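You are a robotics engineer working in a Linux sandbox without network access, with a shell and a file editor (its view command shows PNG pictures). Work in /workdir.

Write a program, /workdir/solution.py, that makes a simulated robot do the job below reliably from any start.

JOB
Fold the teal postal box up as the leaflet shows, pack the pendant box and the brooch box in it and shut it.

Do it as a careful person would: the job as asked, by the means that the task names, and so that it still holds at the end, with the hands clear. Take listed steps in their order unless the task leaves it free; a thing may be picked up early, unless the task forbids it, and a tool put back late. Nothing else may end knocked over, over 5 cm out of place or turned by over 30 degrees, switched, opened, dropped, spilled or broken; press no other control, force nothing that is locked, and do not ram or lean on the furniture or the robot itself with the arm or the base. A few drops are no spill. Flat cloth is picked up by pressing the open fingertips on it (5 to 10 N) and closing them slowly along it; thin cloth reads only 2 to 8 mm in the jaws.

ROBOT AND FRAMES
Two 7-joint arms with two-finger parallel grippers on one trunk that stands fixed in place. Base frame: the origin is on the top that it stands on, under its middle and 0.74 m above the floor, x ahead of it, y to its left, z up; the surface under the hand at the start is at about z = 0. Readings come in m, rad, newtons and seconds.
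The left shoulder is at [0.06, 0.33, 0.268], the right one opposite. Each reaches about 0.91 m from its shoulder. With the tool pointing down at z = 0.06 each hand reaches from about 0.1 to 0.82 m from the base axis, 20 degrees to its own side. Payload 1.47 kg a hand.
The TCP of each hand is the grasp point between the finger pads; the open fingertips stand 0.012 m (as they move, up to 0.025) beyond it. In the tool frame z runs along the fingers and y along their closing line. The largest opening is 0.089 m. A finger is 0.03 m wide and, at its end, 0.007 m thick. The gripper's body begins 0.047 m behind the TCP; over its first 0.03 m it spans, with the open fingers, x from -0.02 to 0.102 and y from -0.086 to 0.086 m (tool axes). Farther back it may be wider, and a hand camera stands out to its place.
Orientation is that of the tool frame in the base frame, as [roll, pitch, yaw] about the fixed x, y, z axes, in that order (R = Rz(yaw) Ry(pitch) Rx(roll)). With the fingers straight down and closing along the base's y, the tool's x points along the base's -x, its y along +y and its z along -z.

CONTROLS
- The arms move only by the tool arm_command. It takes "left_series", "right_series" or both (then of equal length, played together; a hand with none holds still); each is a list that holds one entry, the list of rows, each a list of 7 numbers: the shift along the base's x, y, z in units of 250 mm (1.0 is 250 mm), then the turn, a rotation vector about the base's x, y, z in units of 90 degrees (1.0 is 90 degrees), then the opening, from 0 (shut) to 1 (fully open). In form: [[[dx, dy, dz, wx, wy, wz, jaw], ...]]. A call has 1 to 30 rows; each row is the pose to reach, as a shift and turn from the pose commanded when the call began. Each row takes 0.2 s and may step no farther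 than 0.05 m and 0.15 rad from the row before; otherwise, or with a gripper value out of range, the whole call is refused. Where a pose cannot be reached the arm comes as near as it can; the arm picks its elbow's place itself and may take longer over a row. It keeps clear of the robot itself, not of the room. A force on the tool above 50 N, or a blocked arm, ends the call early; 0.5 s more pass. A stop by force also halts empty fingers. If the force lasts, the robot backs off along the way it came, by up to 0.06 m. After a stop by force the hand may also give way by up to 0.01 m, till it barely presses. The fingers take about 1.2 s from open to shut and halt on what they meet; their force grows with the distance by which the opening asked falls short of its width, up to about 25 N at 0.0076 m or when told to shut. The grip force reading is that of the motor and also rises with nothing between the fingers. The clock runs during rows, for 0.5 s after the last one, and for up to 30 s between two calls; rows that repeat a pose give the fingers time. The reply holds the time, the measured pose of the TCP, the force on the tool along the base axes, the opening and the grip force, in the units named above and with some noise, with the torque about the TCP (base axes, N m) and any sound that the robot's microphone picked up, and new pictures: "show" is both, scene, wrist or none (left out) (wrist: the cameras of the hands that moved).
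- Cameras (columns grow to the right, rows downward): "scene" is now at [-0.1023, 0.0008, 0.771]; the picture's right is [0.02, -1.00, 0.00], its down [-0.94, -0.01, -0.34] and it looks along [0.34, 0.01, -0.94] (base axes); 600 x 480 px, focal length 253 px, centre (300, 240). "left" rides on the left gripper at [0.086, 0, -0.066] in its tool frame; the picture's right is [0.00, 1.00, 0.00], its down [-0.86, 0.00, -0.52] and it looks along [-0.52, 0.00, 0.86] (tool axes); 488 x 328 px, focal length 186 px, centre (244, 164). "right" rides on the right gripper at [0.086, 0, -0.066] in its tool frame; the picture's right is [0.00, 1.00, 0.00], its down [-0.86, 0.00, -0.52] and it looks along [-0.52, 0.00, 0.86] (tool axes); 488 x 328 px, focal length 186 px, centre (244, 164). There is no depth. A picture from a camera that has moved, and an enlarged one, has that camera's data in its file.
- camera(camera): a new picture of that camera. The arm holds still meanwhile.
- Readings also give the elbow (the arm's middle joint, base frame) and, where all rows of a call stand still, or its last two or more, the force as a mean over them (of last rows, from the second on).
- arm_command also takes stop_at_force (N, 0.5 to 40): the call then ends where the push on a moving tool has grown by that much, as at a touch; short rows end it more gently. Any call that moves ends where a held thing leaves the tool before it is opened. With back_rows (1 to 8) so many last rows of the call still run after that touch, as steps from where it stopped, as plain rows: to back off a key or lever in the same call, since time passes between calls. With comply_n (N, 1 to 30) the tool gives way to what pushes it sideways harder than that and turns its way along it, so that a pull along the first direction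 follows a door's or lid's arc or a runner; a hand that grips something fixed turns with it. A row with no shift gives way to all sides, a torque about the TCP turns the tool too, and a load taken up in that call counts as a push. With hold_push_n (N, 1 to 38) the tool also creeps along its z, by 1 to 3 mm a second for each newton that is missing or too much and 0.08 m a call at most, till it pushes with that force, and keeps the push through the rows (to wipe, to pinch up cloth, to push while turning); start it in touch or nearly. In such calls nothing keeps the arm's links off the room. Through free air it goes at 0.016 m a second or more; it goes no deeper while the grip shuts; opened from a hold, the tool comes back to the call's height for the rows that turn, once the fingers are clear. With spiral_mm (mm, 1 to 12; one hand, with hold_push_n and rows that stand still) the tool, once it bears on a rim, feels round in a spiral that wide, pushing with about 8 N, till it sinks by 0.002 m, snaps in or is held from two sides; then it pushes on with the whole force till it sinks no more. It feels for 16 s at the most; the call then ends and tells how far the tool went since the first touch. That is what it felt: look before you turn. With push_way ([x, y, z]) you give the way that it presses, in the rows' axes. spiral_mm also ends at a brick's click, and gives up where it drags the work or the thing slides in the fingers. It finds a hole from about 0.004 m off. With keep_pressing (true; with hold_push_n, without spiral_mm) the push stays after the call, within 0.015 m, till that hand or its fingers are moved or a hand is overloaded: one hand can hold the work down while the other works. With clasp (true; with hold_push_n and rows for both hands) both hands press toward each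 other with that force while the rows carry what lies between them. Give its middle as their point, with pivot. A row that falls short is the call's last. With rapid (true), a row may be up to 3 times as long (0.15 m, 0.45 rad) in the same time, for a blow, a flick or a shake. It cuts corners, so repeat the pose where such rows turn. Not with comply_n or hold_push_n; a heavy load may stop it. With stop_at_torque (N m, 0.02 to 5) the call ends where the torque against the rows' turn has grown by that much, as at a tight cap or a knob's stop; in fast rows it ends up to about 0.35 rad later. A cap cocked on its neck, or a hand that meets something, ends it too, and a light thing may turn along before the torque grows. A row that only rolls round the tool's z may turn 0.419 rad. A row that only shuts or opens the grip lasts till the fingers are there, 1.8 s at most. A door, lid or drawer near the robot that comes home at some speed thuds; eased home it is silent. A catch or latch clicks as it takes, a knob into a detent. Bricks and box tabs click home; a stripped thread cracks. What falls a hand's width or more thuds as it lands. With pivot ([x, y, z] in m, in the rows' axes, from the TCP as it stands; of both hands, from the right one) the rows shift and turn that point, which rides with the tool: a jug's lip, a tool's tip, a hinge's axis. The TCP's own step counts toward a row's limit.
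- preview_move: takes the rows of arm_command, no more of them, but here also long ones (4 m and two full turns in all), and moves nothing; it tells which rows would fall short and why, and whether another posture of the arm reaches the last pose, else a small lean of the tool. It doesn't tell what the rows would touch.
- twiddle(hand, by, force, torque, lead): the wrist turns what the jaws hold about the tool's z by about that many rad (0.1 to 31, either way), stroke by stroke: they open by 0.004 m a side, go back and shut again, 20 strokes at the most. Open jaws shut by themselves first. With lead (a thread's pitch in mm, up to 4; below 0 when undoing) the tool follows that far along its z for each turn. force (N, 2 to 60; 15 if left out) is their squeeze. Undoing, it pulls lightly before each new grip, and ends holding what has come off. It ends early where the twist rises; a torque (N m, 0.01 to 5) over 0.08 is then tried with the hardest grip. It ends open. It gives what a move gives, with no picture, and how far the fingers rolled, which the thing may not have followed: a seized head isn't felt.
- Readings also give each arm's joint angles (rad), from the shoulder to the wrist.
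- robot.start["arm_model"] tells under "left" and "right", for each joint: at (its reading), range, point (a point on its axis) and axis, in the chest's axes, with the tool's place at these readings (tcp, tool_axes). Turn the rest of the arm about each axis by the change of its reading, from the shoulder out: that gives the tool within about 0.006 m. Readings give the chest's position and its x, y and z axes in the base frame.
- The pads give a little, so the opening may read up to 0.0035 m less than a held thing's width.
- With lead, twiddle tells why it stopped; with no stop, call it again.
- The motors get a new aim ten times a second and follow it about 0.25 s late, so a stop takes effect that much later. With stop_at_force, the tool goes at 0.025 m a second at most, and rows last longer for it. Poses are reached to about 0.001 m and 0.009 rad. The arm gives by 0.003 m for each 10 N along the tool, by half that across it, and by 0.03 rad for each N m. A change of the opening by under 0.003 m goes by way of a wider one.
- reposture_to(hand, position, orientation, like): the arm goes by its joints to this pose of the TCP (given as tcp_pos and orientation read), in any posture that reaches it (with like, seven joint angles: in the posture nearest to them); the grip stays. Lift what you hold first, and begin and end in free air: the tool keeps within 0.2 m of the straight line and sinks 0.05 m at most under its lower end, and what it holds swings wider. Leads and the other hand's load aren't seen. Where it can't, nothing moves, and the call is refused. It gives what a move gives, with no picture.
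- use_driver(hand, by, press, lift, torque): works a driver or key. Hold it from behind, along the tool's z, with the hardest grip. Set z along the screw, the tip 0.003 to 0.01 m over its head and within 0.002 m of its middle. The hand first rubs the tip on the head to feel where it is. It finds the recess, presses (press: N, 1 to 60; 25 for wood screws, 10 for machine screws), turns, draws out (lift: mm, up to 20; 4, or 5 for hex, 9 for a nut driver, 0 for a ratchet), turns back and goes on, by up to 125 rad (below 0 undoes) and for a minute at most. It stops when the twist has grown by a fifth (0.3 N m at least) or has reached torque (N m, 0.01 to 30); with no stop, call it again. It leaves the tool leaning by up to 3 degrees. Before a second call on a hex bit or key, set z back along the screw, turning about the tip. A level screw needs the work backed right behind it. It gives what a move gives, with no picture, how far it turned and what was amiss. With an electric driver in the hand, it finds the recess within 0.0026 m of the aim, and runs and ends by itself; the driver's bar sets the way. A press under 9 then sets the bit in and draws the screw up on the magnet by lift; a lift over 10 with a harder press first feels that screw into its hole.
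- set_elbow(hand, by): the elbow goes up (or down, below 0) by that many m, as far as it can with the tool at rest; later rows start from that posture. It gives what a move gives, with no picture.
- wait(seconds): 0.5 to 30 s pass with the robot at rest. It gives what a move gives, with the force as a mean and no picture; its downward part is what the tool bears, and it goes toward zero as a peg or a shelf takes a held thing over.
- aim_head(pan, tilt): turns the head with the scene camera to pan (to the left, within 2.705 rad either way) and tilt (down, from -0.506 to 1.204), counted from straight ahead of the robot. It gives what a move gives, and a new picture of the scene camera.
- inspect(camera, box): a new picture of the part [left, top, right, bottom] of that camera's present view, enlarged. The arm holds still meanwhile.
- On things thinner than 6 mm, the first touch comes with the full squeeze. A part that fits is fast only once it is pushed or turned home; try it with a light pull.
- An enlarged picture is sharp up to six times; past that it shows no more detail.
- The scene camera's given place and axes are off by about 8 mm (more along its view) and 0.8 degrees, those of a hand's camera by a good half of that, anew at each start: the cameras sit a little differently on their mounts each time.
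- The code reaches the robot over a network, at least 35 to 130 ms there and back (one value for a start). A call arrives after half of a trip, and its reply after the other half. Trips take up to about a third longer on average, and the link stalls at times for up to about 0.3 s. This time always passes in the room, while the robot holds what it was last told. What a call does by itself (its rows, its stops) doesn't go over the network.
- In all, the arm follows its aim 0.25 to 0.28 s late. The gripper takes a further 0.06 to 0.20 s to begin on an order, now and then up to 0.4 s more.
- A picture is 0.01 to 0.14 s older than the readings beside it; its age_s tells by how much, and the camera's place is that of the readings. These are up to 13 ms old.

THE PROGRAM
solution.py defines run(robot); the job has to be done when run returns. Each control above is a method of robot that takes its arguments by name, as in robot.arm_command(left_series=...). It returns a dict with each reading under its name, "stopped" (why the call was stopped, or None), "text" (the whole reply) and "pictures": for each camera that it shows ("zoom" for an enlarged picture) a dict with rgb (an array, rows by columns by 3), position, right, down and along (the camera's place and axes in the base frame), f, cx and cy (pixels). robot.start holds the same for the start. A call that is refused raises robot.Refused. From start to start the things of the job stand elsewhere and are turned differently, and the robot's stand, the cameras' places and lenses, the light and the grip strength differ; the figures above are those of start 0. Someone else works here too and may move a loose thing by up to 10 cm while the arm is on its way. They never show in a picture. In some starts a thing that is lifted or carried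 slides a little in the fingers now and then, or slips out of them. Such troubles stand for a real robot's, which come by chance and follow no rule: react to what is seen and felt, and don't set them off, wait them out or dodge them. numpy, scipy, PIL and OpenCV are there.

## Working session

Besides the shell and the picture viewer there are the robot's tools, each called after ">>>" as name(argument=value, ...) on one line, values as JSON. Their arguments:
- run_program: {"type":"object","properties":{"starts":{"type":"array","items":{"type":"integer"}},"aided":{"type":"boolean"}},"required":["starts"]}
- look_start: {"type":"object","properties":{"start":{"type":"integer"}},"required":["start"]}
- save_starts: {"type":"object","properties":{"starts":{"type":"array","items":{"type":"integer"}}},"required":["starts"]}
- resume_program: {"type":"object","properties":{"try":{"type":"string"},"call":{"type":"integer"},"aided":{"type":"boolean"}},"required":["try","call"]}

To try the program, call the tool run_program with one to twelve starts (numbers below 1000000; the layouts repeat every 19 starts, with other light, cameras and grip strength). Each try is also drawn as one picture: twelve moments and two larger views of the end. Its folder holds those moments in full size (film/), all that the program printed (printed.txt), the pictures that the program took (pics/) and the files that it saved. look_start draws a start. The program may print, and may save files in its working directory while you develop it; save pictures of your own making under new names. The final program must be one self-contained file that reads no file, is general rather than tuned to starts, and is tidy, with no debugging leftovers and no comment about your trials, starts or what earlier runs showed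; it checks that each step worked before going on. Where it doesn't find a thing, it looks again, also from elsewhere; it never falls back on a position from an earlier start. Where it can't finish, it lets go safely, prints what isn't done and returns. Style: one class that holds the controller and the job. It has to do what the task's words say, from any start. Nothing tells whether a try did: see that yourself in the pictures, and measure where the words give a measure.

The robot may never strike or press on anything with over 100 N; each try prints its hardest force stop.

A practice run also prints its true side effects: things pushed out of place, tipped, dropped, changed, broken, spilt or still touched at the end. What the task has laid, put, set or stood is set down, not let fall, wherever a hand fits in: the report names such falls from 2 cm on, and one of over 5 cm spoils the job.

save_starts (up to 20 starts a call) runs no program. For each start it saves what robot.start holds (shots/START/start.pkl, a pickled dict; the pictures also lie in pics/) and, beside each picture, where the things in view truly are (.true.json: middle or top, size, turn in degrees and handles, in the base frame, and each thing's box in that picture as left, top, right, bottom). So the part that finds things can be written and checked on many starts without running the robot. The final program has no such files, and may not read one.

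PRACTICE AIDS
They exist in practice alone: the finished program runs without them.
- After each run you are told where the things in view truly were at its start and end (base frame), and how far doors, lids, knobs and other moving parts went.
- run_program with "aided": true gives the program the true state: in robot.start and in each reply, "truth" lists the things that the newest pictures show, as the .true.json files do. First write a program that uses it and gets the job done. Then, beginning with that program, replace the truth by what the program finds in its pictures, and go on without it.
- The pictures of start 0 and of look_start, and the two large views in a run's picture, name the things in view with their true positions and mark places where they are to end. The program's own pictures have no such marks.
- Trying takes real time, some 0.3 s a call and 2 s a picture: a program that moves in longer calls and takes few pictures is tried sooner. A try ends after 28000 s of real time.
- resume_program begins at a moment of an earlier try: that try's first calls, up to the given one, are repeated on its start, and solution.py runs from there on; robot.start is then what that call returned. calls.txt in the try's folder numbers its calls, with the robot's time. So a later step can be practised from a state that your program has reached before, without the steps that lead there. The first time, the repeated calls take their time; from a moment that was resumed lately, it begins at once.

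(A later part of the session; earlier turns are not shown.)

>>> run_program(starts=[626,627,629,630,633,636,638,641,649,652,655,660])

```text
start 626: the program ran to its end; ended at 1234 s after 660 calls; force stops 0; side effects: none; picture: runs/103_start626/film.png
truly, at the start (base frame, m): teal postal box middle [0.188, -0.045, 0.002], turned 101.0 degrees; pendant box middle [0.24, -0.261, 0.009], turned -153.0 degrees; teal postal box inside top [0.186, -0.045, 0.003], turned 101.0 degrees; brooch box middle [0.301, 0.28, 0.009], turned 22.0 degrees; teal postal box left front ear middle [0.297, -0.135, 0.002], turned to -0.0 degrees (shut 90.0, open 0.0); teal postal box inner wall middle [0.324, -0.018, 0.002], turned to -0.0 degrees (shut 90.0, open 0.0); teal postal box right front ear middle [0.255, 0.079, 0.002], turned to -0.0 degrees (shut 90.0, open 0.0); teal postal box wall top middle [0.299, -0.023, 0.002], turned to -0.0 degrees (shut 90.0, open 0.0); teal postal box front wall middle [0.273, -0.028, 0.002], turned to -0.0 degrees (shut 90.0, open 0.0); teal postal box left side middle [0.209, -0.152, 0.002], turned to 0.0 degrees (shut 90.0, open 0.0); teal postal box right side middle [0.167, 0.062, 0.002], turned to 0.0 degrees (shut 90.0, open 0.0); teal postal box left back ear middle [0.125, -0.169, 0.002], turned to 0.0 degrees (shut 90.0, open 0.0); teal postal box right back ear middle [0.082, 0.045, 0.002], turned to 0.0 degrees (shut 90.0, open 0.0); teal postal box back wall middle [0.103, -0.062, 0.002], turned to -0.0 degrees (shut 90.0, open 0.0)
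truly, at the end (base frame, m): teal postal box middle [0.291, -0.117, 0.002], turned 8.0 degrees; teal postal box inside top [0.29, -0.116, 0.003], turned 8.0 degrees; teal postal box wall top middle [0.3, -0.178, 0.047], turned to 83.1 degrees (shut 90.0, open 0.0); teal postal box front wall middle [0.3, -0.181, 0.024], turned to 89.4 degrees (shut 90.0, open 0.0); teal postal box inner wall middle [0.299, -0.174, 0.025], turned to 96.0 degrees (shut 90.0, open 0.0); teal postal box lid flap middle [0.298, -0.17, 0.025], turned to 85.1 degrees (shut 90.0, open 0.0); teal postal box lid middle [0.29, -0.11, 0.045], turned to 94.4 degrees (shut 90.0, open 0.0); teal postal box right lid wing middle [0.37, -0.101, 0.028], turned to 94.7 degrees (shut 90.0, open 0.0); teal postal box right side middle [0.376, -0.105, 0.024], turned to 89.7 degrees (shut 90.0, open 0.0); teal postal box left side middle [0.205, -0.13, 0.024], turned to 89.5 degrees (shut 90.0, open 0.0); teal postal box back wall middle [0.281, -0.053, 0.024], turned to 87.3 degrees (shut 90.0, open 0.0)
truly, parts that move: teal postal box left front ear turns from 90 (shut) to 0 (open) degrees: -0 at the start, -8 to 158.5 on the way, 89.6 at the end; teal postal box inner wall turns from 90 (shut) to 0 (open) degrees: -0 at the start, -0 to 108.1 on the way, 96 at the end; teal postal box right front ear turns from 90 (shut) to 0 (open) degrees: -0 at the start, -9.8 to 157.6 on the way, 89.6 at the end; teal postal box wall top turns from 90 (shut) to 0 (open) degrees: -0 at the start, -0 to 99.5 on the way, 83.1 at the end; teal postal box front wall turns from 90 (shut) to 0 (open) degrees: -0 at the start, -0 to 90.6 on the way, 89.4 at the end; teal postal box left side turns from 90 (shut) to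 0 (open) degrees: 0 at the start, 0 to 138.3 on the way, 89.5 at the end; teal postal box right side turns from 90 (shut) to 0 (open) degrees: 0 at the start, 0 to 139.1 on the way, 89.7 at the end; teal postal box left back ear turns from 90 (shut) to 0 (open) degrees: 0 at the start, -8 to 166.7 on the way, 89.4 at the end
fold the left side with the right hand
fold the right side with the left hand
fold the left front ear with the right hand
fold the right front ear with the left hand
fold the left back ear with the left hand
fold the right back ear with the left hand
fold the left side with the left hand
fold the right side with the left hand
curl the front wall with the right hand
  setback: the right hand was stopped: stopped in row 4 (right hand): the force on the tool changed by as much as was asked; the commanded pose now lies on the row's line, as far along as the tool got
curl the front wall with the right hand
lock the front wall with the right hand
fold the back wall with the right hand
fold the left wing with the left hand
fold the flap with the left hand
fold the right wing with the left hand
set the body down with the left hand
pack the pendant box with the left hand
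pack the brooch box with the left hand
shut the lid with the left hand
The postal box is folded, packed and shut.

start 627: the program ran to its end; ended at 1331 s after 718 calls; force stops 0; side effects: none; picture: runs/103_start627/film.png
truly, at the start (base frame, m): teal postal box middle [0.156, -0.037, 0.002], turned -78.0 degrees; pendant box middle [0.247, 0.327, 0.009], turned -158.0 degrees; teal postal box inside top [0.158, -0.037, 0.003], turned -78.0 degrees; brooch box middle [0.206, -0.262, 0.009], turned -75.0 degrees; postal box leaflet middle [0.544, 0.01, 0.133], turned -98.0 degrees; teal postal box right lid wing middle [0.345, -0.097, 0.002], turned to 0.0 degrees (shut 90.0, open 0.0); teal postal box left lid wing middle [0.302, 0.096, 0.002], turned to 0.0 degrees (shut 90.0, open 0.0); teal postal box lid flap middle [0.396, 0.016, 0.002], turned to 0.0 degrees (shut 90.0, open 0.0); teal postal box right back ear middle [0.264, -0.125, 0.002], turned to 0.0 degrees (shut 90.0, open 0.0); teal postal box lid middle [0.321, -0.001, 0.002], turned to -0.0 degrees (shut 90.0, open 0.0); teal postal box left back ear middle [0.217, 0.088, 0.002], turned to 0.0 degrees (shut 90.0, open 0.0); teal postal box back wall middle [0.241, -0.019, 0.002], turned to -0.0 degrees (shut 90.0, open 0.0); teal postal box right side middle [0.18, -0.144, 0.002], turned to 0.0 degrees (shut 90.0, open 0.0); teal postal box left side middle [0.133, 0.069, 0.002], turned to 0.0 degrees (shut 90.0, open 0.0); teal postal box right front ear middle [0.093, -0.163, 0.002], turned to -0.0 degrees (shut 90.0, open 0.0)
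truly, at the end (base frame, m): teal postal box inside top [0.244, -0.241, 0.003], turned 14.0 degrees; teal postal box wall top middle [0.26, -0.302, 0.047], turned to 81.9 degrees (shut 90.0, open 0.0); teal postal box lid middle [0.243, -0.236, 0.045], turned to 94.3 degrees (shut 90.0, open 0.0); teal postal box right lid wing middle [0.322, -0.218, 0.028], turned to 93.9 degrees (shut 90.0, open 0.0); teal postal box right side middle [0.329, -0.221, 0.024], turned to 89.6 degrees (shut 90.0, open 0.0); teal postal box inner wall middle [0.259, -0.298, 0.025], turned to 97.1 degrees (shut 90.0, open 0.0); teal postal box lid flap middle [0.258, -0.294, 0.025], turned to 85.3 degrees (shut 90.0, open 0.0); teal postal box front wall middle [0.261, -0.305, 0.024], turned to 89.4 degrees (shut 90.0, open 0.0); teal postal box back wall middle [0.229, -0.179, 0.024], turned to 87.3 degrees (shut 90.0, open 0.0); teal postal box left side middle [0.161, -0.264, 0.024], turned to 89.4 degrees (shut 90.0, open 0.0); postal box leaflet middle [0.544, 0.01, 0.133], turned -98.0 degrees
truly, parts that move: teal postal box right lid wing turns from 90 (shut) to 0 (open) degrees: 0 at the start, 0 to 170.4 on the way, 93.9 at the end; teal postal box left lid wing turns from 90 (shut) to 0 (open) degrees: 0 at the start, 0 to 169.8 on the way, 93.3 at the end; teal postal box lid flap turns from 90 (shut) to 0 (open) degrees: 0 at the start, 0 to 97.8 on the way, 85.3 at the end; teal postal box right back ear turns from 90 (shut) to 0 (open) degrees: 0 at the start, -4 to 165.8 on the way, 89.4 at the end; teal postal box lid turns from 90 (shut) to 0 (open) degrees: -0 at the start, -0.2 to 94.3 on the way, 94.3 at the end; teal postal box left back ear turns from 90 (shut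) to 0 (open) degrees: 0 at the start, -6.9 to 167.8 on the way, 89.4 at the end; teal postal box back wall turns from 90 (shut) to 0 (open) degrees: -0 at the start, -0.3 to 90.6 on the way, 87.3 at the end; teal postal box right side turns from 90 (shut) to 0 (open) degrees: 0 at the start, 0 to 136.4 on the way, 89.6 at the end
  setback: the left hand was stopped: stopped in row 9 (left hand): the held thing left the tool; the commanded pose is now the measured one
  setback: the right hand was stopped: stopped in row 19 (right hand): the force on the tool changed by as much as was asked; the commanded pose now lies on the row's line, as far along as the tool got
fold the right side with the right hand
fold the right side with the right hand
fold the right side with the right hand
fold the left side with the right hand
fold the left front ear with the right hand
fold the left back ear with the right hand
fold the right front ear with the right hand
fold the right back ear with the left hand
fold the left side with the left hand
fold the right side with the left hand
curl the front wall with the right hand
lock the front wall with the right hand
fold the back wall with the right hand
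fold the left wing with the right hand
fold the flap with the left hand
fold the right wing with the left hand
set the body down with the right hand
pack the pendant box with the left hand
pack the brooch box with the left hand
shut the lid with the left hand
The postal box is folded, packed and shut.

start 629: the program ran to its end; ended at 1197 s after 655 calls; force stops 0; side effects: none; picture: runs/103_start629/film.png
truly, at the start (base frame, m): teal postal box middle [0.146, 0.003, 0.002], turned -87.0 degrees; pendant box middle [0.139, 0.24, 0.009], turned -75.0 degrees; teal postal box inside top [0.147, 0.003, 0.003], turned -87.0 degrees; brooch box middle [0.175, -0.277, 0.009], turned 39.0 degrees; postal box leaflet middle [0.547, -0.033, 0.133], turned -76.0 degrees; teal postal box left lid wing middle [0.311, 0.11, 0.002], turned to 0.0 degrees (shut 90.0, open 0.0); teal postal box lid flap middle [0.391, 0.016, 0.002], turned to 0.0 degrees (shut 90.0, open 0.0); teal postal box lid middle [0.314, 0.012, 0.002], turned to -0.0 degrees (shut 90.0, open 0.0); teal postal box left back ear middle [0.226, 0.116, 0.002], turned to 0.0 degrees (shut 90.0, open 0.0); teal postal box right lid wing middle [0.321, -0.087, 0.002], turned to 0.0 degrees (shut 90.0, open 0.0); teal postal box back wall middle [0.232, 0.008, 0.002], turned to -0.0 degrees (shut 90.0, open 0.0); teal postal box right back ear middle [0.237, -0.101, 0.002], turned to 0.0 degrees (shut 90.0, open 0.0); teal postal box left side middle [0.14, 0.112, 0.002], turned to 0.0 degrees (shut 90.0, open 0.0); teal postal box right side middle [0.151, -0.106, 0.002], turned to 0.0 degrees (shut 90.0, open 0.0)
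truly, at the end (base frame, m): teal postal box inside top [0.338, -0.183, 0.003], turned 21.0 degrees; teal postal box wall top middle [0.361, -0.242, 0.047], turned to 82.8 degrees (shut 90.0, open 0.0); teal postal box lid middle [0.336, -0.178, 0.045], turned to 94.3 degrees (shut 90.0, open 0.0); teal postal box inner wall middle [0.359, -0.238, 0.025], turned to 96.3 degrees (shut 90.0, open 0.0); teal postal box front wall middle [0.362, -0.245, 0.024], turned to 89.4 degrees (shut 90.0, open 0.0); teal postal box lid flap middle [0.358, -0.234, 0.025], turned to 85.3 degrees (shut 90.0, open 0.0); teal postal box left side middle [0.258, -0.216, 0.024], turned to 89.5 degrees (shut 90.0, open 0.0); teal postal box right lid wing middle [0.412, -0.151, 0.028], turned to 93.9 degrees (shut 90.0, open 0.0); teal postal box back wall middle [0.315, -0.124, 0.024], turned to 87.3 degrees (shut 90.0, open 0.0); teal postal box right side middle [0.419, -0.154, 0.024], turned to 89.6 degrees (shut 90.0, open 0.0); postal box leaflet middle [0.547, -0.033, 0.133], turned -76.0 degrees
truly, parts that move: teal postal box left lid wing turns from 90 (shut) to 0 (open) degrees: 0 at the start, 0 to 171.5 on the way, 94 at the end; teal postal box lid flap turns from 90 (shut) to 0 (open) degrees: 0 at the start, 0 to 95.1 on the way, 85.3 at the end; teal postal box lid turns from 90 (shut) to 0 (open) degrees: -0 at the start, -0.1 to 94.3 on the way, 94.3 at the end; teal postal box left back ear turns from 90 (shut) to 0 (open) degrees: 0 at the start, -4.7 to 171.2 on the way, 89.4 at the end; teal postal box right lid wing turns from 90 (shut) to 0 (open) degrees: 0 at the start, 0 to 170.8 on the way, 93.9 at the end; teal postal box back wall turns from 90 (shut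) to 0 (open) degrees: -0 at the start, -0.3 to 90.6 on the way, 87.3 at the end; teal postal box right back ear turns from 90 (shut) to 0 (open) degrees: 0 at the start, -8.6 to 166.1 on the way, 89.4 at the end; teal postal box left side turns from 90 (shut) to 0 (open) degrees: 0 at the start, 0 to 136.7 on the way, 89.5 at the end
fold the right side with the right hand
fold the left side with the left hand
fold the left front ear with the left hand
fold the left back ear with the left hand
fold the right front ear with the right hand
fold the right back ear with the right hand
fold the left side with the left hand
fold the right side with the right hand
curl the front wall with the right hand
lock the front wall with the right hand
fold the back wall with the right hand
fold the left wing with the right hand
fold the right wing with the left hand
fold the flap with the left hand
set the body down with the right hand
pack the pendant box with the left hand
pack the brooch box with the left hand
shut the lid with the left hand
The postal box is folded, packed and shut.

start 630: the program ran to its end; ended at 1272 s after 676 calls; force stops 0; side effects: none; picture: runs/103_start630/film.png
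truly, at the start (base frame, m): teal postal box middle [0.236, 0.256, 0.002], turned -149.0 degrees; pendant box middle [0.47, 0.318, 0.009], turned 102.0 degrees; teal postal box inside top [0.236, 0.255, 0.003], turned -149.0 degrees; brooch box middle [0.077, 0.084, 0.009], turned 82.0 degrees; postal box leaflet middle [0.498, -0.056, 0.133], turned -149.0 degrees; teal postal box lid flap middle [0.36, 0.045, 0.002], turned to 0.0 degrees (shut 90.0, open 0.0); teal postal box lid middle [0.321, 0.111, 0.002], turned to -0.0 degrees (shut 90.0, open 0.0); teal postal box left lid wing middle [0.407, 0.159, 0.002], turned to 0.0 degrees (shut 90.0, open 0.0); teal postal box right lid wing middle [0.238, 0.059, 0.002], turned to 0.0 degrees (shut 90.0, open 0.0); teal postal box back wall middle [0.28, 0.181, 0.002], turned to -0.0 degrees (shut 90.0, open 0.0); teal postal box left back ear middle [0.373, 0.237, 0.002], turned to 0.0 degrees (shut 90.0, open 0.0); teal postal box right back ear middle [0.186, 0.126, 0.002], turned to 0.0 degrees (shut 90.0, open 0.0); teal postal box left front ear middle [0.284, 0.388, 0.002], turned to -0.0 degrees (shut 90.0, open 0.0); teal postal box left side middle [0.33, 0.312, 0.002], turned to 0.0 degrees (shut 90.0, open 0.0); teal postal box right side middle [0.142, 0.201, 0.002], turned to 0.0 degrees (shut 90.0, open 0.0); teal postal box inner wall middle [0.165, 0.375, 0.002], turned to -0.0 degrees (shut 90.0, open 0.0)
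truly, at the end (base frame, m): teal postal box middle [0.305, 0.232, 0.002], turned 140.0 degrees; teal postal box inside top [0.304, 0.23, 0.003], turned 140.0 degrees; teal postal box wall top middle [0.345, 0.278, 0.047], turned to 82.3 degrees (shut 90.0, open 0.0); teal postal box lid middle [0.301, 0.226, 0.045], turned to 94.3 degrees (shut 90.0, open 0.0); teal postal box inner wall middle [0.342, 0.275, 0.025], turned to 96.7 degrees (shut 90.0, open 0.0); teal postal box front wall middle [0.347, 0.281, 0.024], turned to 89.4 degrees (shut 90.0, open 0.0); teal postal box right side middle [0.239, 0.287, 0.024], turned to 89.9 degrees (shut 90.0, open 0.0); teal postal box left side middle [0.372, 0.176, 0.024], turned to 89.5 degrees (shut 90.0, open 0.0); teal postal box back wall middle [0.263, 0.182, 0.024], turned to 87.3 degrees (shut 90.0, open 0.0); teal postal box left back ear middle [0.313, 0.146, 0.024], turned to 89.4 degrees (shut 90.0, open 0.0); postal box leaflet middle [0.498, -0.056, 0.133], turned -149.0 degrees
truly, parts that move: teal postal box lid flap turns from 90 (shut) to 0 (open) degrees: 0 at the start, 0 to 97.3 on the way, 85.2 at the end; teal postal box lid turns from 90 (shut) to 0 (open) degrees: -0 at the start, -1.3 to 94.4 on the way, 94.3 at the end; teal postal box left lid wing turns from 90 (shut) to 0 (open) degrees: 0 at the start, 0 to 169.4 on the way, 93.3 at the end; teal postal box right lid wing turns from 90 (shut) to 0 (open) degrees: 0 at the start, 0 to 170.4 on the way, 94.3 at the end; teal postal box back wall turns from 90 (shut) to 0 (open) degrees: -0 at the start, -0.3 to 90.6 on the way, 87.3 at the end; teal postal box left back ear turns from 90 (shut) to 0 (open) degrees: 0 at the start,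 -6.4 to 167.8 on the way, 89.4 at the end; teal postal box right back ear turns from 90 (shut) to 0 (open) degrees: 0 at the start, -2.3 to 167.6 on the way, 89.4 at the end; teal postal box left front ear turns from 90 (shut) to 0 (open) degrees: -0 at the start, -6.4 to 160.5 on the way, 89.6 at the end
fold the left side with the left hand
fold the right side with the right hand
fold the left front ear with the left hand
fold the left back ear with the right hand
fold the right front ear with the left hand
fold the right back ear with the right hand
fold the left side with the left hand
fold the right side with the left hand
curl the front wall with the left hand
lock the front wall with the left hand
fold the back wall with the left hand
fold the right wing with the left hand
fold the flap with the right hand
fold the left wing with the right hand
set the body down with the left hand
pack the pendant box with the left hand
pack the brooch box with the left hand
shut the lid with the right hand
The postal box is folded, packed and shut.

start 633: the program ran to its end; ended at 1378 s after 716 calls; force stops 0; side effects: none; picture: runs/103_start633/film.png
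truly, at the start (base frame, m): teal postal box middle [0.257, 0.312, 0.002], turned -145.0 degrees; pendant box middle [0.481, 0.516, 0.009], turned 93.0 degrees; teal postal box inside top [0.258, 0.311, 0.003], turned -145.0 degrees; brooch box middle [0.203, 0.004, 0.009], turned 125.0 degrees; postal box leaflet middle [0.499, 0.026, 0.133], turned -144.0 degrees; teal postal box lid flap middle [0.398, 0.112, 0.002], turned to 0.0 degrees (shut 90.0, open 0.0); teal postal box lid middle [0.354, 0.175, 0.002], turned to -0.0 degrees (shut 90.0, open 0.0); teal postal box right lid wing middle [0.275, 0.116, 0.002], turned to 0.0 degrees (shut 90.0, open 0.0); teal postal box left lid wing middle [0.436, 0.229, 0.002], turned to 0.0 degrees (shut 90.0, open 0.0); teal postal box left front ear middle [0.295, 0.448, 0.002], turned to -0.0 degrees (shut 90.0, open 0.0); teal postal box left side middle [0.347, 0.375, 0.002], turned to 0.0 degrees (shut 90.0, open 0.0); teal postal box back wall middle [0.307, 0.241, 0.002], turned to -0.0 degrees (shut 90.0, open 0.0); teal postal box left back ear middle [0.396, 0.304, 0.002], turned to 0.0 degrees (shut 90.0, open 0.0); teal postal box right back ear middle [0.218, 0.179, 0.002], turned to 0.0 degrees (shut 90.0, open 0.0); teal postal box front wall middle [0.207, 0.383, 0.002], turned to -0.0 degrees (shut 90.0, open 0.0); teal postal box wall top middle [0.192, 0.404, 0.002], turned to -0.0 degrees (shut 90.0, open 0.0)
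truly, at the end (base frame, m): teal postal box wall top middle [0.367, 0.329, 0.047], turned to 81.5 degrees (shut 90.0, open 0.0); teal postal box front wall middle [0.364, 0.327, 0.024], turned to 89.4 degrees (shut 90.0, open 0.0); teal postal box inner wall middle [0.369, 0.332, 0.025], turned to 97.5 degrees (shut 90.0, open 0.0); teal postal box lid middle [0.416, 0.376, 0.045], turned to 94.0 degrees (shut 90.0, open 0.0); teal postal box lid flap middle [0.373, 0.335, 0.026], turned to 85.6 degrees (shut 90.0, open 0.0); teal postal box left lid wing middle [0.358, 0.433, 0.028], turned to 93.2 degrees (shut 90.0, open 0.0); teal postal box right side middle [0.471, 0.309, 0.024], turned to 89.4 degrees (shut 90.0, open 0.0); teal postal box left side middle [0.351, 0.434, 0.024], turned to 89.7 degrees (shut 90.0, open 0.0); teal postal box back wall middle [0.458, 0.416, 0.024], turned to 87.3 degrees (shut 90.0, open 0.0); postal box leaflet middle [0.499, 0.026, 0.133], turned -144.0 degrees
truly, parts that move: teal postal box lid flap turns from 90 (shut) to 0 (open) degrees: 0 at the start, 0 to 101.5 on the way, 85.6 at the end; teal postal box lid turns from 90 (shut) to 0 (open) degrees: -0 at the start, -0.1 to 94.1 on the way, 94 at the end; teal postal box right lid wing turns from 90 (shut) to 0 (open) degrees: 0 at the start, 0 to 170.1 on the way, 93.2 at the end; teal postal box left lid wing turns from 90 (shut) to 0 (open) degrees: 0 at the start, 0 to 169.6 on the way, 93.2 at the end; teal postal box left front ear turns from 90 (shut) to 0 (open) degrees: -0 at the start, -5.7 to 157.9 on the way, 89.6 at the end; teal postal box left side turns from 90 (shut) to 0 (open) degrees: 0 at the start, 0 to 137.2 on the way, 89.7 at the end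; teal postal box back wall turns from 90 (shut) to 0 (open) degrees: -0 at the start, -0.1 to 90.6 on the way, 87.3 at the end; teal postal box left back ear turns from 90 (shut) to 0 (open) degrees: 0 at the start, -5.6 to 168.1 on the way, 89.4 at the end
fold the left side with the left hand
fold the left side with the left hand
fold the right side with the right hand
fold the left front ear with the left hand
fold the left back ear with the left hand
fold the right back ear with the right hand
fold the right front ear with the left hand
fold the right side with the left hand
curl the front wall with the left hand
lock the front wall with the left hand
fold the back wall with the left hand
fold the left wing with the right hand
fold the right wing with the right hand
fold the flap with the right hand
set the body down with the left hand
pack the pendant box with the left hand
pack the brooch box with the left hand
shut the lid with the left hand
The postal box is folded, packed and shut.

start 636: the program ran to its end; ended at 1495 s after 798 calls; force stops 1, the hardest at 55 N; side effects: none; picture: runs/103_start636/film.png
truly, at the start (base frame, m): teal postal box middle [0.099, 0.163, 0.002], turned -114.0 degrees; pendant box middle [0.216, 0.43, 0.009], turned -101.0 degrees; teal postal box inside top [0.101, 0.163, 0.003], turned -114.0 degrees; brooch box middle [0.092, -0.136, 0.009], turned 133.0 degrees; postal box leaflet middle [0.5, 0.141, 0.133], turned -83.0 degrees; teal postal box lid flap middle [0.323, 0.064, 0.002], turned to 0.0 degrees (shut 90.0, open 0.0); teal postal box lid middle [0.253, 0.095, 0.002], turned to -0.0 degrees (shut 90.0, open 0.0); teal postal box left lid wing middle [0.295, 0.184, 0.002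], turned to 0.0 degrees (shut 90.0, open 0.0); teal postal box right lid wing middle [0.215, 0.004, 0.002], turned to 0.0 degrees (shut 90.0, open 0.0); teal postal box back wall middle [0.178, 0.128, 0.002], turned to -0.0 degrees (shut 90.0, open 0.0); teal postal box left back ear middle [0.222, 0.228, 0.002], turned to 0.0 degrees (shut 90.0, open 0.0); teal postal box right back ear middle [0.133, 0.029, 0.002], turned to 0.0 degrees (shut 90.0, open 0.0); teal postal box left side middle [0.144, 0.263, 0.002], turned to 0.0 degrees (shut 90.0, open 0.0); teal postal box right side middle [0.055, 0.064, 0.002], turned to 0.0 degrees (shut 90.0, open 0.0)
truly, at the end (base frame, m): teal postal box middle [0.246, -0.137, 0.002], turned -165.0 degrees; teal postal box inside top [0.246, -0.138, 0.003], turned -165.0 degrees; teal postal box back wall middle [0.263, -0.2, 0.024], turned to 87.3 degrees (shut 90.0, open 0.0); teal postal box lid middle [0.248, -0.143, 0.045], turned to 94.4 degrees (shut 90.0, open 0.0); postal box leaflet middle [0.5, 0.141, 0.133], turned -83.0 degrees; teal postal box left lid wing middle [0.326, -0.12, 0.028], turned to 92.4 degrees (shut 90.0, open 0.0); teal postal box left side middle [0.33, -0.114, 0.024], turned to 89.5 degrees (shut 90.0, open 0.0); teal postal box wall top middle [0.23, -0.078, 0.047], turned to 81.9 degrees (shut 90.0, open 0.0); teal postal box right side middle [0.162, -0.159, 0.024], turned to 89.7 degrees (shut 90.0, open 0.0); teal postal box lid flap middle [0.232, -0.086, 0.025], turned to 85.2 degrees (shut 90.0, open 0.0); teal postal box inner wall middle [0.231, -0.081, 0.025], turned to 97.1 degrees (shut 90.0, open 0.0); teal postal box front wall middle [0.229, -0.075, 0.024], turned to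 89.4 degrees (shut 90.0, open 0.0)
truly, parts that move: teal postal box lid flap turns from 90 (shut) to 0 (open) degrees: 0 at the start, 0 to 108.3 on the way, 85.2 at the end; teal postal box lid turns from 90 (shut) to 0 (open) degrees: -0 at the start, -0.2 to 94.6 on the way, 94.4 at the end; teal postal box left lid wing turns from 90 (shut) to 0 (open) degrees: 0 at the start, 0 to 169.9 on the way, 92.4 at the end; teal postal box right lid wing turns from 90 (shut) to 0 (open) degrees: 0 at the start, 0 to 170.9 on the way, 93.2 at the end; teal postal box back wall turns from 90 (shut) to 0 (open) degrees: -0 at the start, -0.2 to 90.6 on the way, 87.3 at the end; teal postal box left back ear turns from 90 (shut) to 0 (open) degrees: 0 at the start, -8.6 to 163.8 on the way, 89.4 at the end; teal postal box right back ear turns from 90 (shut) to 0 (open) degrees: 0 at the start, -5.3 to 168.8 on the way, 89.4 at the end; teal postal box left side turns from 90 (shut) to 0 (open) degrees: 0 at the start, 0 to 138.6 on the way, 89.5 at the end
fold the left side with the left hand
fold the right side with the right hand
fold the left front ear with the left hand
fold the left back ear with the left hand
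fold the right front ear with the left hand
fold the right back ear with the right hand
fold the left side with the left hand
fold the right side with the left hand
curl the front wall with the left hand
lock the front wall with the right hand
fold the back wall with the left hand
fold the right wing with the right hand
fold the left wing with the left hand
  setback: the right hand was stopped: stopped in row 5 (right hand): the force on the tool passed its limit at 55 N (the readings are from after the stop); the commanded pose is now the measured one
fold the left wing with the left hand
fold the flap with the right hand
set the body down with the left hand
pack the pendant box with the left hand
  setback: the fingers closed to 0 mm, not to 52 mm
pack the pendant box with the left hand
pack the brooch box with the left hand
shut the lid with the right hand
The postal box is folded, packed and shut.

start 638: the program ran to its end; ended at 1391 s after 699 calls; force stops 0; side effects: none; picture: runs/103_start638/film.png
truly, at the start (base frame, m): teal postal box middle [0.256, 0.156, 0.002], turned -14.0 degrees; pendant box middle [0.187, -0.265, 0.009], turned 161.0 degrees; teal postal box inside top [0.257, 0.158, 0.003], turned -14.0 degrees; brooch box middle [0.012, 0.202, 0.009], turned 109.0 degrees; teal postal box right front ear middle [0.34, 0.043, 0.002], turned to -0.0 degrees (shut 90.0, open 0.0); teal postal box right side middle [0.362, 0.129, 0.002], turned to -0.0 degrees (shut 90.0, open 0.0); teal postal box lid flap middle [0.318, 0.394, 0.002], turned to 0.0 degrees (shut 90.0, open 0.0); teal postal box right lid wing middle [0.395, 0.297, 0.002], turned to 0.0 degrees (shut 90.0, open 0.0); teal postal box right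 back ear middle [0.383, 0.213, 0.002], turned to 0.0 degrees (shut 90.0, open 0.0); teal postal box lid middle [0.298, 0.319, 0.002], turned to -0.0 degrees (shut 90.0, open 0.0); teal postal box left lid wing middle [0.204, 0.346, 0.002], turned to 0.0 degrees (shut 90.0, open 0.0); teal postal box front wall middle [0.235, 0.072, 0.002], turned to -0.0 degrees (shut 90.0, open 0.0); teal postal box wall top middle [0.228, 0.047, 0.002], turned to -0.0 degrees (shut 90.0, open 0.0); teal postal box inner wall middle [0.222, 0.022, 0.002], turned to -0.0 degrees (shut 90.0, open 0.0); teal postal box back wall middle [0.278, 0.24, 0.002], turned to -0.0 degrees (shut 90.0, open 0.0); teal postal box left back ear middle [0.172, 0.267, 0.002], turned to 0.0 degrees (shut 90.0, open 0.0)
truly, at the end (base frame, m): teal postal box middle [0.278, 0.04, 0.002], turned 7.0 degrees; teal postal box inside top [0.278, 0.041, 0.003], turned 7.0 degrees; teal postal box right back ear middle [0.332, 0.107, 0.024], turned to 89.4 degrees (shut 90.0, open 0.0); teal postal box back wall middle [0.27, 0.104, 0.024], turned to 87.4 degrees (shut 90.0, open 0.0); teal postal box lid middle [0.277, 0.047, 0.044], turned to 95.1 degrees (shut 90.0, open 0.0); teal postal box right lid wing middle [0.358, 0.054, 0.027], turned to 93.0 degrees (shut 90.0, open 0.0); teal postal box right side middle [0.364, 0.05, 0.024], turned to 89.7 degrees (shut 90.0, open 0.0); teal postal box wall top middle [0.285, -0.021, 0.047], turned to 82.7 degrees (shut 90.0, open 0.0); teal postal box front wall middle [0.286, -0.024, 0.024], turned to 89.4 degrees (shut 90.0, open 0.0); teal postal box inner wall middle [0.285, -0.017, 0.025], turned to 96.4 degrees (shut 90.0, open 0.0); teal postal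 box lid flap middle [0.284, -0.013, 0.023], turned to 84.5 degrees (shut 90.0, open 0.0); teal postal box left side middle [0.192, 0.03, 0.024], turned to 89.7 degrees (shut 90.0, open 0.0)
truly, parts that move: teal postal box right front ear turns from 90 (shut) to 0 (open) degrees: -0 at the start, -6.1 to 161.1 on the way, 89.6 at the end; teal postal box right side turns from 90 (shut) to 0 (open) degrees: -0 at the start, -0 to 137.4 on the way, 89.7 at the end; teal postal box lid flap turns from 90 (shut) to 0 (open) degrees: 0 at the start, -0.1 to 96.1 on the way, 84.5 at the end; teal postal box right lid wing turns from 90 (shut) to 0 (open) degrees: 0 at the start, 0 to 169.5 on the way, 93 at the end; teal postal box right back ear turns from 90 (shut) to 0 (open) degrees: 0 at the start, -6 to 167.1 on the way, 89.4 at the end; teal postal box lid turns from 90 (shut) to 0 (open) degrees: -0 at the start, -0.2 to 95.2 on the way, 95.1 at the end; teal postal box left lid wing turns from 90 (shut) to 0 (open) degrees: 0 at the start, 0 to 171 on the way, 93.4 at the end; teal postal box front wall turns from 90 (shut) to 0 (open) degrees: -0 at the start, -0 to 90.7 on the way, 89.4 at the end
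fold the left side with the right hand
fold the left side with the right hand
fold the right side with the right hand
fold the left front ear with the right hand
fold the right front ear with the right hand
fold the right back ear with the right hand
fold the left back ear with the left hand
fold the left side with the right hand
curl the front wall with the right hand
lock the front wall with the right hand
fold the back wall with the right hand
fold the flap with the left hand
fold the left wing with the right hand
fold the right wing with the left hand
set the body down with the left hand
pack the pendant box with the left hand
pack the brooch box with the left hand
shut the lid with the left hand
The postal box is folded, packed and shut.

start 641: the simulator could not run this start; take another

start 649: the program ran to its end; ended at 1287 s after 686 calls; force stops 0; side effects: none; picture: runs/103_start649/film.png
truly, at the start (base frame, m): teal postal box middle [0.235, 0.256, 0.002], turned -149.0 degrees; pendant box middle [0.47, 0.318, 0.009], turned 102.0 degrees; teal postal box inside top [0.236, 0.255, 0.003], turned -149.0 degrees; brooch box middle [0.077, 0.084, 0.009], turned 82.0 degrees; postal box leaflet middle [0.498, -0.056, 0.133], turned -149.0 degrees; teal postal box lid flap middle [0.36, 0.045, 0.002], turned to 0.0 degrees (shut 90.0, open 0.0); teal postal box lid middle [0.321, 0.111, 0.002], turned to -0.0 degrees (shut 90.0, open 0.0); teal postal box left lid wing middle [0.407, 0.159, 0.002], turned to 0.0 degrees (shut 90.0, open 0.0); teal postal box right lid wing middle [0.238, 0.059, 0.002], turned to 0.0 degrees (shut 90.0, open 0.0); teal postal box back wall middle [0.28, 0.181, 0.002], turned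 to -0.0 degrees (shut 90.0, open 0.0); teal postal box left back ear middle [0.373, 0.237, 0.002], turned to 0.0 degrees (shut 90.0, open 0.0); teal postal box left side middle [0.329, 0.312, 0.002], turned to 0.0 degrees (shut 90.0, open 0.0); teal postal box left front ear middle [0.284, 0.388, 0.002], turned to -0.0 degrees (shut 90.0, open 0.0); teal postal box right back ear middle [0.186, 0.127, 0.002], turned to 0.0 degrees (shut 90.0, open 0.0); teal postal box front wall middle [0.191, 0.331, 0.002], turned to -0.0 degrees (shut 90.0, open 0.0); teal postal box wall top middle [0.178, 0.353, 0.002], turned to -0.0 degrees (shut 90.0, open 0.0)
truly, at the end (base frame, m): teal postal box inside top [0.345, 0.128, 0.003], turned 133.0 degrees; teal postal box wall top middle [0.391, 0.17, 0.047], turned to 81.7 degrees (shut 90.0, open 0.0); teal postal box right side middle [0.287, 0.192, 0.024], turned to 89.7 degrees (shut 90.0, open 0.0); teal postal box lid middle [0.341, 0.124, 0.045], turned to 94.6 degrees (shut 90.0, open 0.0); teal postal box inner wall middle [0.388, 0.168, 0.025], turned to 97.3 degrees (shut 90.0, open 0.0); teal postal box front wall middle [0.393, 0.173, 0.024], turned to 89.4 degrees (shut 90.0, open 0.0); teal postal box back wall middle [0.298, 0.085, 0.024], turned to 87.3 degrees (shut 90.0, open 0.0); teal postal box left lid wing middle [0.398, 0.066, 0.028], turned to 93.5 degrees (shut 90.0, open 0.0); postal box leaflet middle [0.498, -0.056, 0.133], turned -149.0 degrees; teal postal box left side middle [0.405, 0.065, 0.024], turned to 89.5 degrees (shut 90.0, open 0.0); teal postal box left back ear middle [0.343, 0.042, 0.024], turned to 89.4 degrees (shut 90.0, open 0.0)
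truly, parts that move: teal postal box lid flap turns from 90 (shut) to 0 (open) degrees: 0 at the start, 0 to 96.8 on the way, 85 at the end; teal postal box lid turns from 90 (shut) to 0 (open) degrees: -0 at the start, -0.2 to 94.6 on the way, 94.6 at the end; teal postal box left lid wing turns from 90 (shut) to 0 (open) degrees: 0 at the start, 0 to 169.3 on the way, 93.5 at the end; teal postal box right lid wing turns from 90 (shut) to 0 (open) degrees: 0 at the start, 0 to 169.9 on the way, 93.3 at the end; teal postal box back wall turns from 90 (shut) to 0 (open) degrees: -0 at the start, -0.3 to 90.6 on the way, 87.3 at the end; teal postal box left back ear turns from 90 (shut) to 0 (open) degrees: 0 at the start, -7.4 to 170.2 on the way, 89.4 at the end; teal postal box left side turns from 90 (shut) to 0 (open) degrees: 0 at the start, 0 to 138 on the way, 89.5 at the end; teal postal box left front ear turns from 90 (shut) to 0 (open) degrees: -0 at the start, -7.4 to 160.9 on the way, 89.6 at the end
fold the left side with the left hand
fold the left side with the left hand
fold the right side with the left hand
fold the left front ear with the left hand
fold the left back ear with the right hand
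fold the right front ear with the left hand
fold the right back ear with the left hand
fold the left side with the left hand
curl the front wall with the left hand
lock the front wall with the left hand
fold the back wall with the left hand
fold the right wing with the left hand
fold the flap with the right hand
fold the left wing with the right hand
set the body down with the left hand
pack the pendant box with the left hand
pack the brooch box with the left hand
shut the lid with the right hand
The postal box is folded, packed and shut.

start 652: the program ran to its end; ended at 1273 s after 674 calls; force stops 0; side effects: none; picture: runs/103_start652/film.png
truly, at the start (base frame, m): teal postal box middle [0.257, 0.312, 0.002], turned -145.0 degrees; pendant box middle [0.481, 0.516, 0.009], turned 93.0 degrees; teal postal box inside top [0.258, 0.311, 0.003], turned -145.0 degrees; brooch box middle [0.203, 0.004, 0.009], turned 125.0 degrees; postal box leaflet middle [0.499, 0.026, 0.133], turned -144.0 degrees; teal postal box lid flap middle [0.398, 0.112, 0.002], turned to 0.0 degrees (shut 90.0, open 0.0); teal postal box left front ear middle [0.295, 0.448, 0.002], turned to -0.0 degrees (shut 90.0, open 0.0); teal postal box right lid wing middle [0.275, 0.116, 0.002], turned to 0.0 degrees (shut 90.0, open 0.0); teal postal box lid middle [0.354, 0.175, 0.002], turned to -0.0 degrees (shut 90.0, open 0.0); teal postal box left side middle [0.347, 0.375, 0.002], turned to 0.0 degrees (shut 90.0, open 0.0); teal postal box left lid wing middle [0.436, 0.229, 0.002], turned to 0.0 degrees (shut 90.0, open 0.0); teal postal box left back ear middle [0.396, 0.304, 0.002], turned to 0.0 degrees (shut 90.0, open 0.0); teal postal box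 back wall middle [0.307, 0.241, 0.002], turned to -0.0 degrees (shut 90.0, open 0.0); teal postal box right back ear middle [0.218, 0.179, 0.002], turned to 0.0 degrees (shut 90.0, open 0.0); teal postal box front wall middle [0.207, 0.383, 0.002], turned to -0.0 degrees (shut 90.0, open 0.0); teal postal box wall top middle [0.192, 0.404, 0.002], turned to -0.0 degrees (shut 90.0, open 0.0)
truly, at the end (base frame, m): teal postal box middle [0.254, 0.22, 0.002], turned 168.0 degrees; teal postal box inside top [0.253, 0.219, 0.003], turned 168.0 degrees; teal postal box wall top middle [0.266, 0.28, 0.047], turned to 82.6 degrees (shut 90.0, open 0.0); teal postal box lid middle [0.252, 0.213, 0.045], turned to 94.4 degrees (shut 90.0, open 0.0); teal postal box inner wall middle [0.266, 0.276, 0.025], turned to 96.4 degrees (shut 90.0, open 0.0); teal postal box front wall middle [0.267, 0.283, 0.024], turned to 89.4 degrees (shut 90.0, open 0.0); teal postal box left lid wing middle [0.332, 0.199, 0.028], turned to 94.5 degrees (shut 90.0, open 0.0); teal postal box left side middle [0.339, 0.202, 0.024], turned to 89.6 degrees (shut 90.0, open 0.0); teal postal box back wall middle [0.24, 0.156, 0.024], turned to 87.3 degrees (shut 90.0, open 0.0); teal postal box right side middle [0.169, 0.238, 0.024], turned to 89.5 degrees (shut 90.0, open 0.0); postal box leaflet middle [0.499, 0.026, 0.133], turned -144.0 degrees
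truly, parts that move: teal postal box lid flap turns from 90 (shut) to 0 (open) degrees: 0 at the start, 0 to 95.2 on the way, 85.2 at the end; teal postal box left front ear turns from 90 (shut) to 0 (open) degrees: -0 at the start, -6.7 to 162.9 on the way, 89.6 at the end; teal postal box right lid wing turns from 90 (shut) to 0 (open) degrees: 0 at the start, 0 to 170.3 on the way, 93.5 at the end; teal postal box lid turns from 90 (shut) to 0 (open) degrees: -0 at the start, -0.2 to 94.5 on the way, 94.4 at the end; teal postal box left side turns from 90 (shut) to 0 (open) degrees: 0 at the start, 0 to 137.7 on the way, 89.6 at the end; teal postal box left lid wing turns from 90 (shut) to 0 (open) degrees: 0 at the start, 0 to 170.6 on the way, 94.5 at the end; teal postal box left back ear turns from 90 (shut) to 0 (open) degrees: 0 at the start, -6.7 to 164.9 on the way, 89.4 at the end; teal postal box back wall turns from 90 (shut) to 0 (open) degrees: -0 at the start, -0.2 to 90.6 on the way, 87.3 at the end
fold the left side with the left hand
fold the right side with the left hand
fold the left front ear with the left hand
fold the left back ear with the right hand
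fold the right front ear with the left hand
fold the right back ear with the left hand
fold the left side with the left hand
fold the right side with the left hand
curl the front wall with the left hand
lock the front wall with the left hand
fold the back wall with the left hand
fold the left wing with the right hand
fold the right wing with the left hand
fold the flap with the right hand
set the body down with the left hand
pack the pendant box with the left hand
pack the brooch box with the left hand
shut the lid with the right hand
The postal box is folded, packed and shut.

start 655: the program ran to its end; ended at 1287 s after 669 calls; force stops 0; side effects: none; picture: runs/103_start655/film.png
truly, at the start (base frame, m): teal postal box middle [0.099, 0.163, 0.002], turned -114.0 degrees; pendant box middle [0.216, 0.43, 0.009], turned -101.0 degrees; teal postal box inside top [0.101, 0.163, 0.003], turned -114.0 degrees; brooch box middle [0.092, -0.136, 0.009], turned 133.0 degrees; postal box leaflet middle [0.5, 0.141, 0.133], turned -83.0 degrees; teal postal box lid flap middle [0.323, 0.064, 0.002], turned to 0.0 degrees (shut 90.0, open 0.0); teal postal box lid middle [0.253, 0.095, 0.002], turned to -0.0 degrees (shut 90.0, open 0.0); teal postal box left lid wing middle [0.295, 0.184, 0.002], turned to 0.0 degrees (shut 90.0, open 0.0); teal postal box right lid wing middle [0.215, 0.004, 0.002], turned to 0.0 degrees (shut 90.0, open 0.0); teal postal box back wall middle [0.178, 0.128, 0.002], turned to -0.0 degrees (shut 90.0, open 0.0); teal postal box left back ear middle [0.222, 0.228, 0.002], turned to 0.0 degrees (shut 90.0, open 0.0); teal postal box right back ear middle [0.133, 0.029, 0.002], turned to 0.0 degrees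 (shut 90.0, open 0.0); teal postal box left side middle [0.144, 0.263, 0.002], turned to 0.0 degrees (shut 90.0, open 0.0)
truly, at the end (base frame, m): teal postal box inside top [0.337, -0.188, 0.003], turned 25.0 degrees; teal postal box wall top middle [0.363, -0.245, 0.047], turned to 82.2 degrees (shut 90.0, open 0.0); teal postal box lid middle [0.335, -0.183, 0.045], turned to 93.8 degrees (shut 90.0, open 0.0); teal postal box lid flap middle [0.359, -0.238, 0.026], turned to 85.8 degrees (shut 90.0, open 0.0); teal postal box inner wall middle [0.361, -0.242, 0.025], turned to 96.9 degrees (shut 90.0, open 0.0); teal postal box front wall middle [0.364, -0.248, 0.024], turned to 89.4 degrees (shut 90.0, open 0.0); teal postal box left side middle [0.259, -0.226, 0.024], turned to 89.3 degrees (shut 90.0, open 0.0); postal box leaflet middle [0.5, 0.141, 0.133], turned -83.0 degrees; teal postal box right lid wing middle [0.409, -0.152, 0.029], turned to 94.1 degrees (shut 90.0, open 0.0); teal postal box back wall middle [0.31, -0.13, 0.024], turned to 87.3 degrees (shut 90.0, open 0.0); teal postal box right side middle [0.416, -0.154, 0.024], turned to 89.5 degrees (shut 90.0, open 0.0)
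truly, parts that move: teal postal box lid flap turns from 90 (shut) to 0 (open) degrees: 0 at the start, 0 to 93 on the way, 85.8 at the end; teal postal box lid turns from 90 (shut) to 0 (open) degrees: -0 at the start, -0.3 to 93.8 on the way, 93.8 at the end; teal postal box left lid wing turns from 90 (shut) to 0 (open) degrees: 0 at the start, 0 to 170.6 on the way, 93.8 at the end; teal postal box right lid wing turns from 90 (shut) to 0 (open) degrees: 0 at the start, 0 to 170.7 on the way, 94.1 at the end; teal postal box back wall turns from 90 (shut) to 0 (open) degrees: -0 at the start, -0.2 to 90.6 on the way, 87.3 at the end; teal postal box left back ear turns from 90 (shut) to 0 (open) degrees: 0 at the start, -9.3 to 167.4 on the way, 89.3 at the end; teal postal box right back ear turns from 90 (shut) to 0 (open) degrees: 0 at the start, -5.2 to 167.9 on the way, 89.4 at the end; teal postal box left side turns from 90 (shut) to 0 (open) degrees: 0 at the start, 0 to 138.9 on the way, 89.3 at the end
fold the left side with the left hand
fold the right side with the left hand
fold the left front ear with the left hand
fold the left back ear with the right hand
fold the right back ear with the left hand
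fold the right front ear with the right hand
fold the right side with the right hand
curl the front wall with the right hand
lock the front wall with the right hand
fold the back wall with the right hand
fold the right wing with the left hand
fold the flap with the left hand
fold the left wing with the right hand
set the body down with the right hand
pack the pendant box with the left hand
pack the brooch box with the left hand
shut the lid with the left hand
The postal box is folded, packed and shut.

start 660: the program ran to its end; ended at 2014 s after 194 calls; force stops 0; side effects: none; picture: runs/103_start660/film.png
truly, at the start (base frame, m): teal postal box middle [0.236, 0.261, 0.002], turned -154.0 degrees; pendant box middle [0.492, 0.265, 0.009], turned 66.0 degrees; teal postal box inside top [0.237, 0.259, 0.003], turned -154.0 degrees; brooch box middle [0.118, -0.009, 0.009], turned -78.0 degrees; postal box leaflet middle [0.516, -0.048, 0.133], turned -140.0 degrees; teal postal box left front ear middle [0.294, 0.389, 0.002], turned to -0.0 degrees (shut 90.0, open 0.0); teal postal box left side middle [0.334, 0.309, 0.002], turned to 0.0 degrees (shut 90.0, open 0.0); teal postal box inner wall middle [0.175, 0.384, 0.002], turned to -0.0 degrees (shut 90.0, open 0.0); teal postal box wall top middle [0.186, 0.361, 0.002], turned to -0.0 degrees (shut 90.0, open 0.0); teal postal box front wall middle [0.197, 0.338, 0.002], turned to -0.0 degrees (shut 90.0, open 0.0); teal postal box lid flap middle [0.345, 0.041, 0.002], turned to 0.0 degrees (shut 90.0, open 0.0); teal postal box left lid wing middle [0.401, 0.151, 0.002], turned to 0.0 degrees (shut 90.0, open 0.0); teal postal box lid middle [0.311, 0.11, 0.002], turned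 to -0.0 degrees (shut 90.0, open 0.0); teal postal box left back ear middle [0.372, 0.232, 0.002], turned to 0.0 degrees (shut 90.0, open 0.0); teal postal box right front ear middle [0.099, 0.292, 0.002], turned to -0.0 degrees (shut 90.0, open 0.0); teal postal box back wall middle [0.275, 0.183, 0.002], turned to -0.0 degrees (shut 90.0, open 0.0)
truly, at the end (base frame, m): teal postal box middle [0.236, 0.261, 0.002], turned -154.0 degrees; pendant box middle [0.492, 0.265, 0.009], turned 66.0 degrees; teal postal box inside top [0.237, 0.259, 0.003], turned -154.0 degrees; brooch box middle [0.118, -0.009, 0.009], turned -78.0 degrees; teal postal box left side middle [0.334, 0.309, 0.002], turned to 0.0 degrees (shut 90.0, open 0.0); teal postal box left back ear middle [0.372, 0.232, 0.002], turned to 0.0 degrees (shut 90.0, open 0.0); teal postal box left front ear middle [0.294, 0.389, 0.002], turned to -0.0 degrees (shut 90.0, open 0.0); teal postal box back wall middle [0.275, 0.183, 0.002], turned to -0.0 degrees (shut 90.0, open 0.0); teal postal box front wall middle [0.197, 0.338, 0.002], turned to -0.0 degrees (shut 90.0, open 0.0); teal postal box left lid wing middle [0.401, 0.151, 0.002], turned to 0.0 degrees (shut 90.0, open 0.0); teal postal box wall top middle [0.186, 0.361, 0.002], turned to -0.0 degrees (shut 90.0, open 0.0); teal postal box lid middle [0.311, 0.11, 0.002], turned to -0.0 degrees (shut 90.0, open 0.0); teal postal box inner wall middle [0.175, 0.384, 0.002], turned to -0.0 degrees (shut 90.0, open 0.0); teal postal box right side middle [0.138, 0.212, 0.002], turned to 0.0 degrees (shut 90.0, open 0.0); teal postal box right back ear middle [0.177, 0.135, 0.002], turned to 0.0 degrees (shut 90.0, open 0.0); postal box leaflet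 middle [0.516, -0.048, 0.133], turned -140.0 degrees
truly, parts that move: teal postal box left front ear turns from 90 (shut) to 0 (open) degrees: -0 at the start, -0 to -0 on the way, -0 at the end; teal postal box left side turns from 90 (shut) to 0 (open) degrees: 0 at the start, 0 to 0 on the way, 0 at the end; teal postal box inner wall turns from 90 (shut) to 0 (open) degrees: -0 at the start, -0 to -0 on the way, -0 at the end; teal postal box wall top turns from 90 (shut) to 0 (open) degrees: -0 at the start, -0 to -0 on the way, -0 at the end; teal postal box front wall turns from 90 (shut) to 0 (open) degrees: -0 at the start, -0 to -0 on the way, -0 at the end; teal postal box lid flap turns from 90 (shut) to 0 (open) degrees: 0 at the start, 0 to 0 on the way, 0 at the end; teal postal box left lid wing turns from 90 (shut) to 0 (open) degrees: 0 at the start, 0 to 0 on the way, 0 at the end; teal postal box lid turns from 90 (shut) to 0 (open) degrees: -0 at the start, -0 to -0 on the way, -0 at the end
no hand can take the pendant box where it is to go
  setback: no hand can take the pendant box where it is to go
  setback: no hand can take the pendant box where it is to go
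  setback: no hand can take the pendant box where it is to go
  setback: no hand can take the brooch box where it is to go
  setback: no hand can take the brooch box where it is to go
  setback: no hand can take the brooch box where it is to go
  setback: no hand can take the brooch box where it is to go
  setback: there is no place where the next step can be done
  setback: no hand can take the pendant box where it is to go
  setback: no hand can take the pendant box where it is to go
  setback: no hand can take the pendant box where it is to go
  setback: no hand can take the pendant box where it is to go
  setback: no hand can take the brooch box where it is to go
  setback: no hand can take the brooch box where it is to go
  setback: no hand can take the brooch box where it is to go
  setback: no hand can take the brooch box where it is to go
  setback: there is no place where the next step can be done
  setback: no hand can take the pendant box where it is to go
  setback: no hand can take the pendant box where it is to go
  setback: no hand can take the pendant box where it is to go
  setback: no hand can take the pendant box where it is to go
  setback: no hand can take the brooch box where it is to go
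  setback: no hand can take the brooch box where it is to go
  setback: no hand can take the brooch box where it is to go
  setback: no hand can take the brooch box where it is to go
  setback: there is no place where the next step can be done
  setback: no hand can take the pendant box where it is to go
  setback: no hand can take the pendant box where it is to go
  setback: no hand can take the pendant box where it is to go
  setback: no hand can take the pendant box where it is to go
  setback: no hand can take the brooch box where it is to go
  setback: no hand can take the brooch box where it is to go
  setback: no hand can take the brooch box where it is to go
  setback: no hand can take the brooch box where it is to go
  setback: there is no place where the next step can be done
Stopped: could not fold the left side and fold the right side.
Not done: stand the sides up, turn the ears in, square the sides, raise the front wall, lock the inner wall, square the back ears, raise the back wall, fold the wings and the flap, set the body down, pack the small boxes, shut the lid.
```

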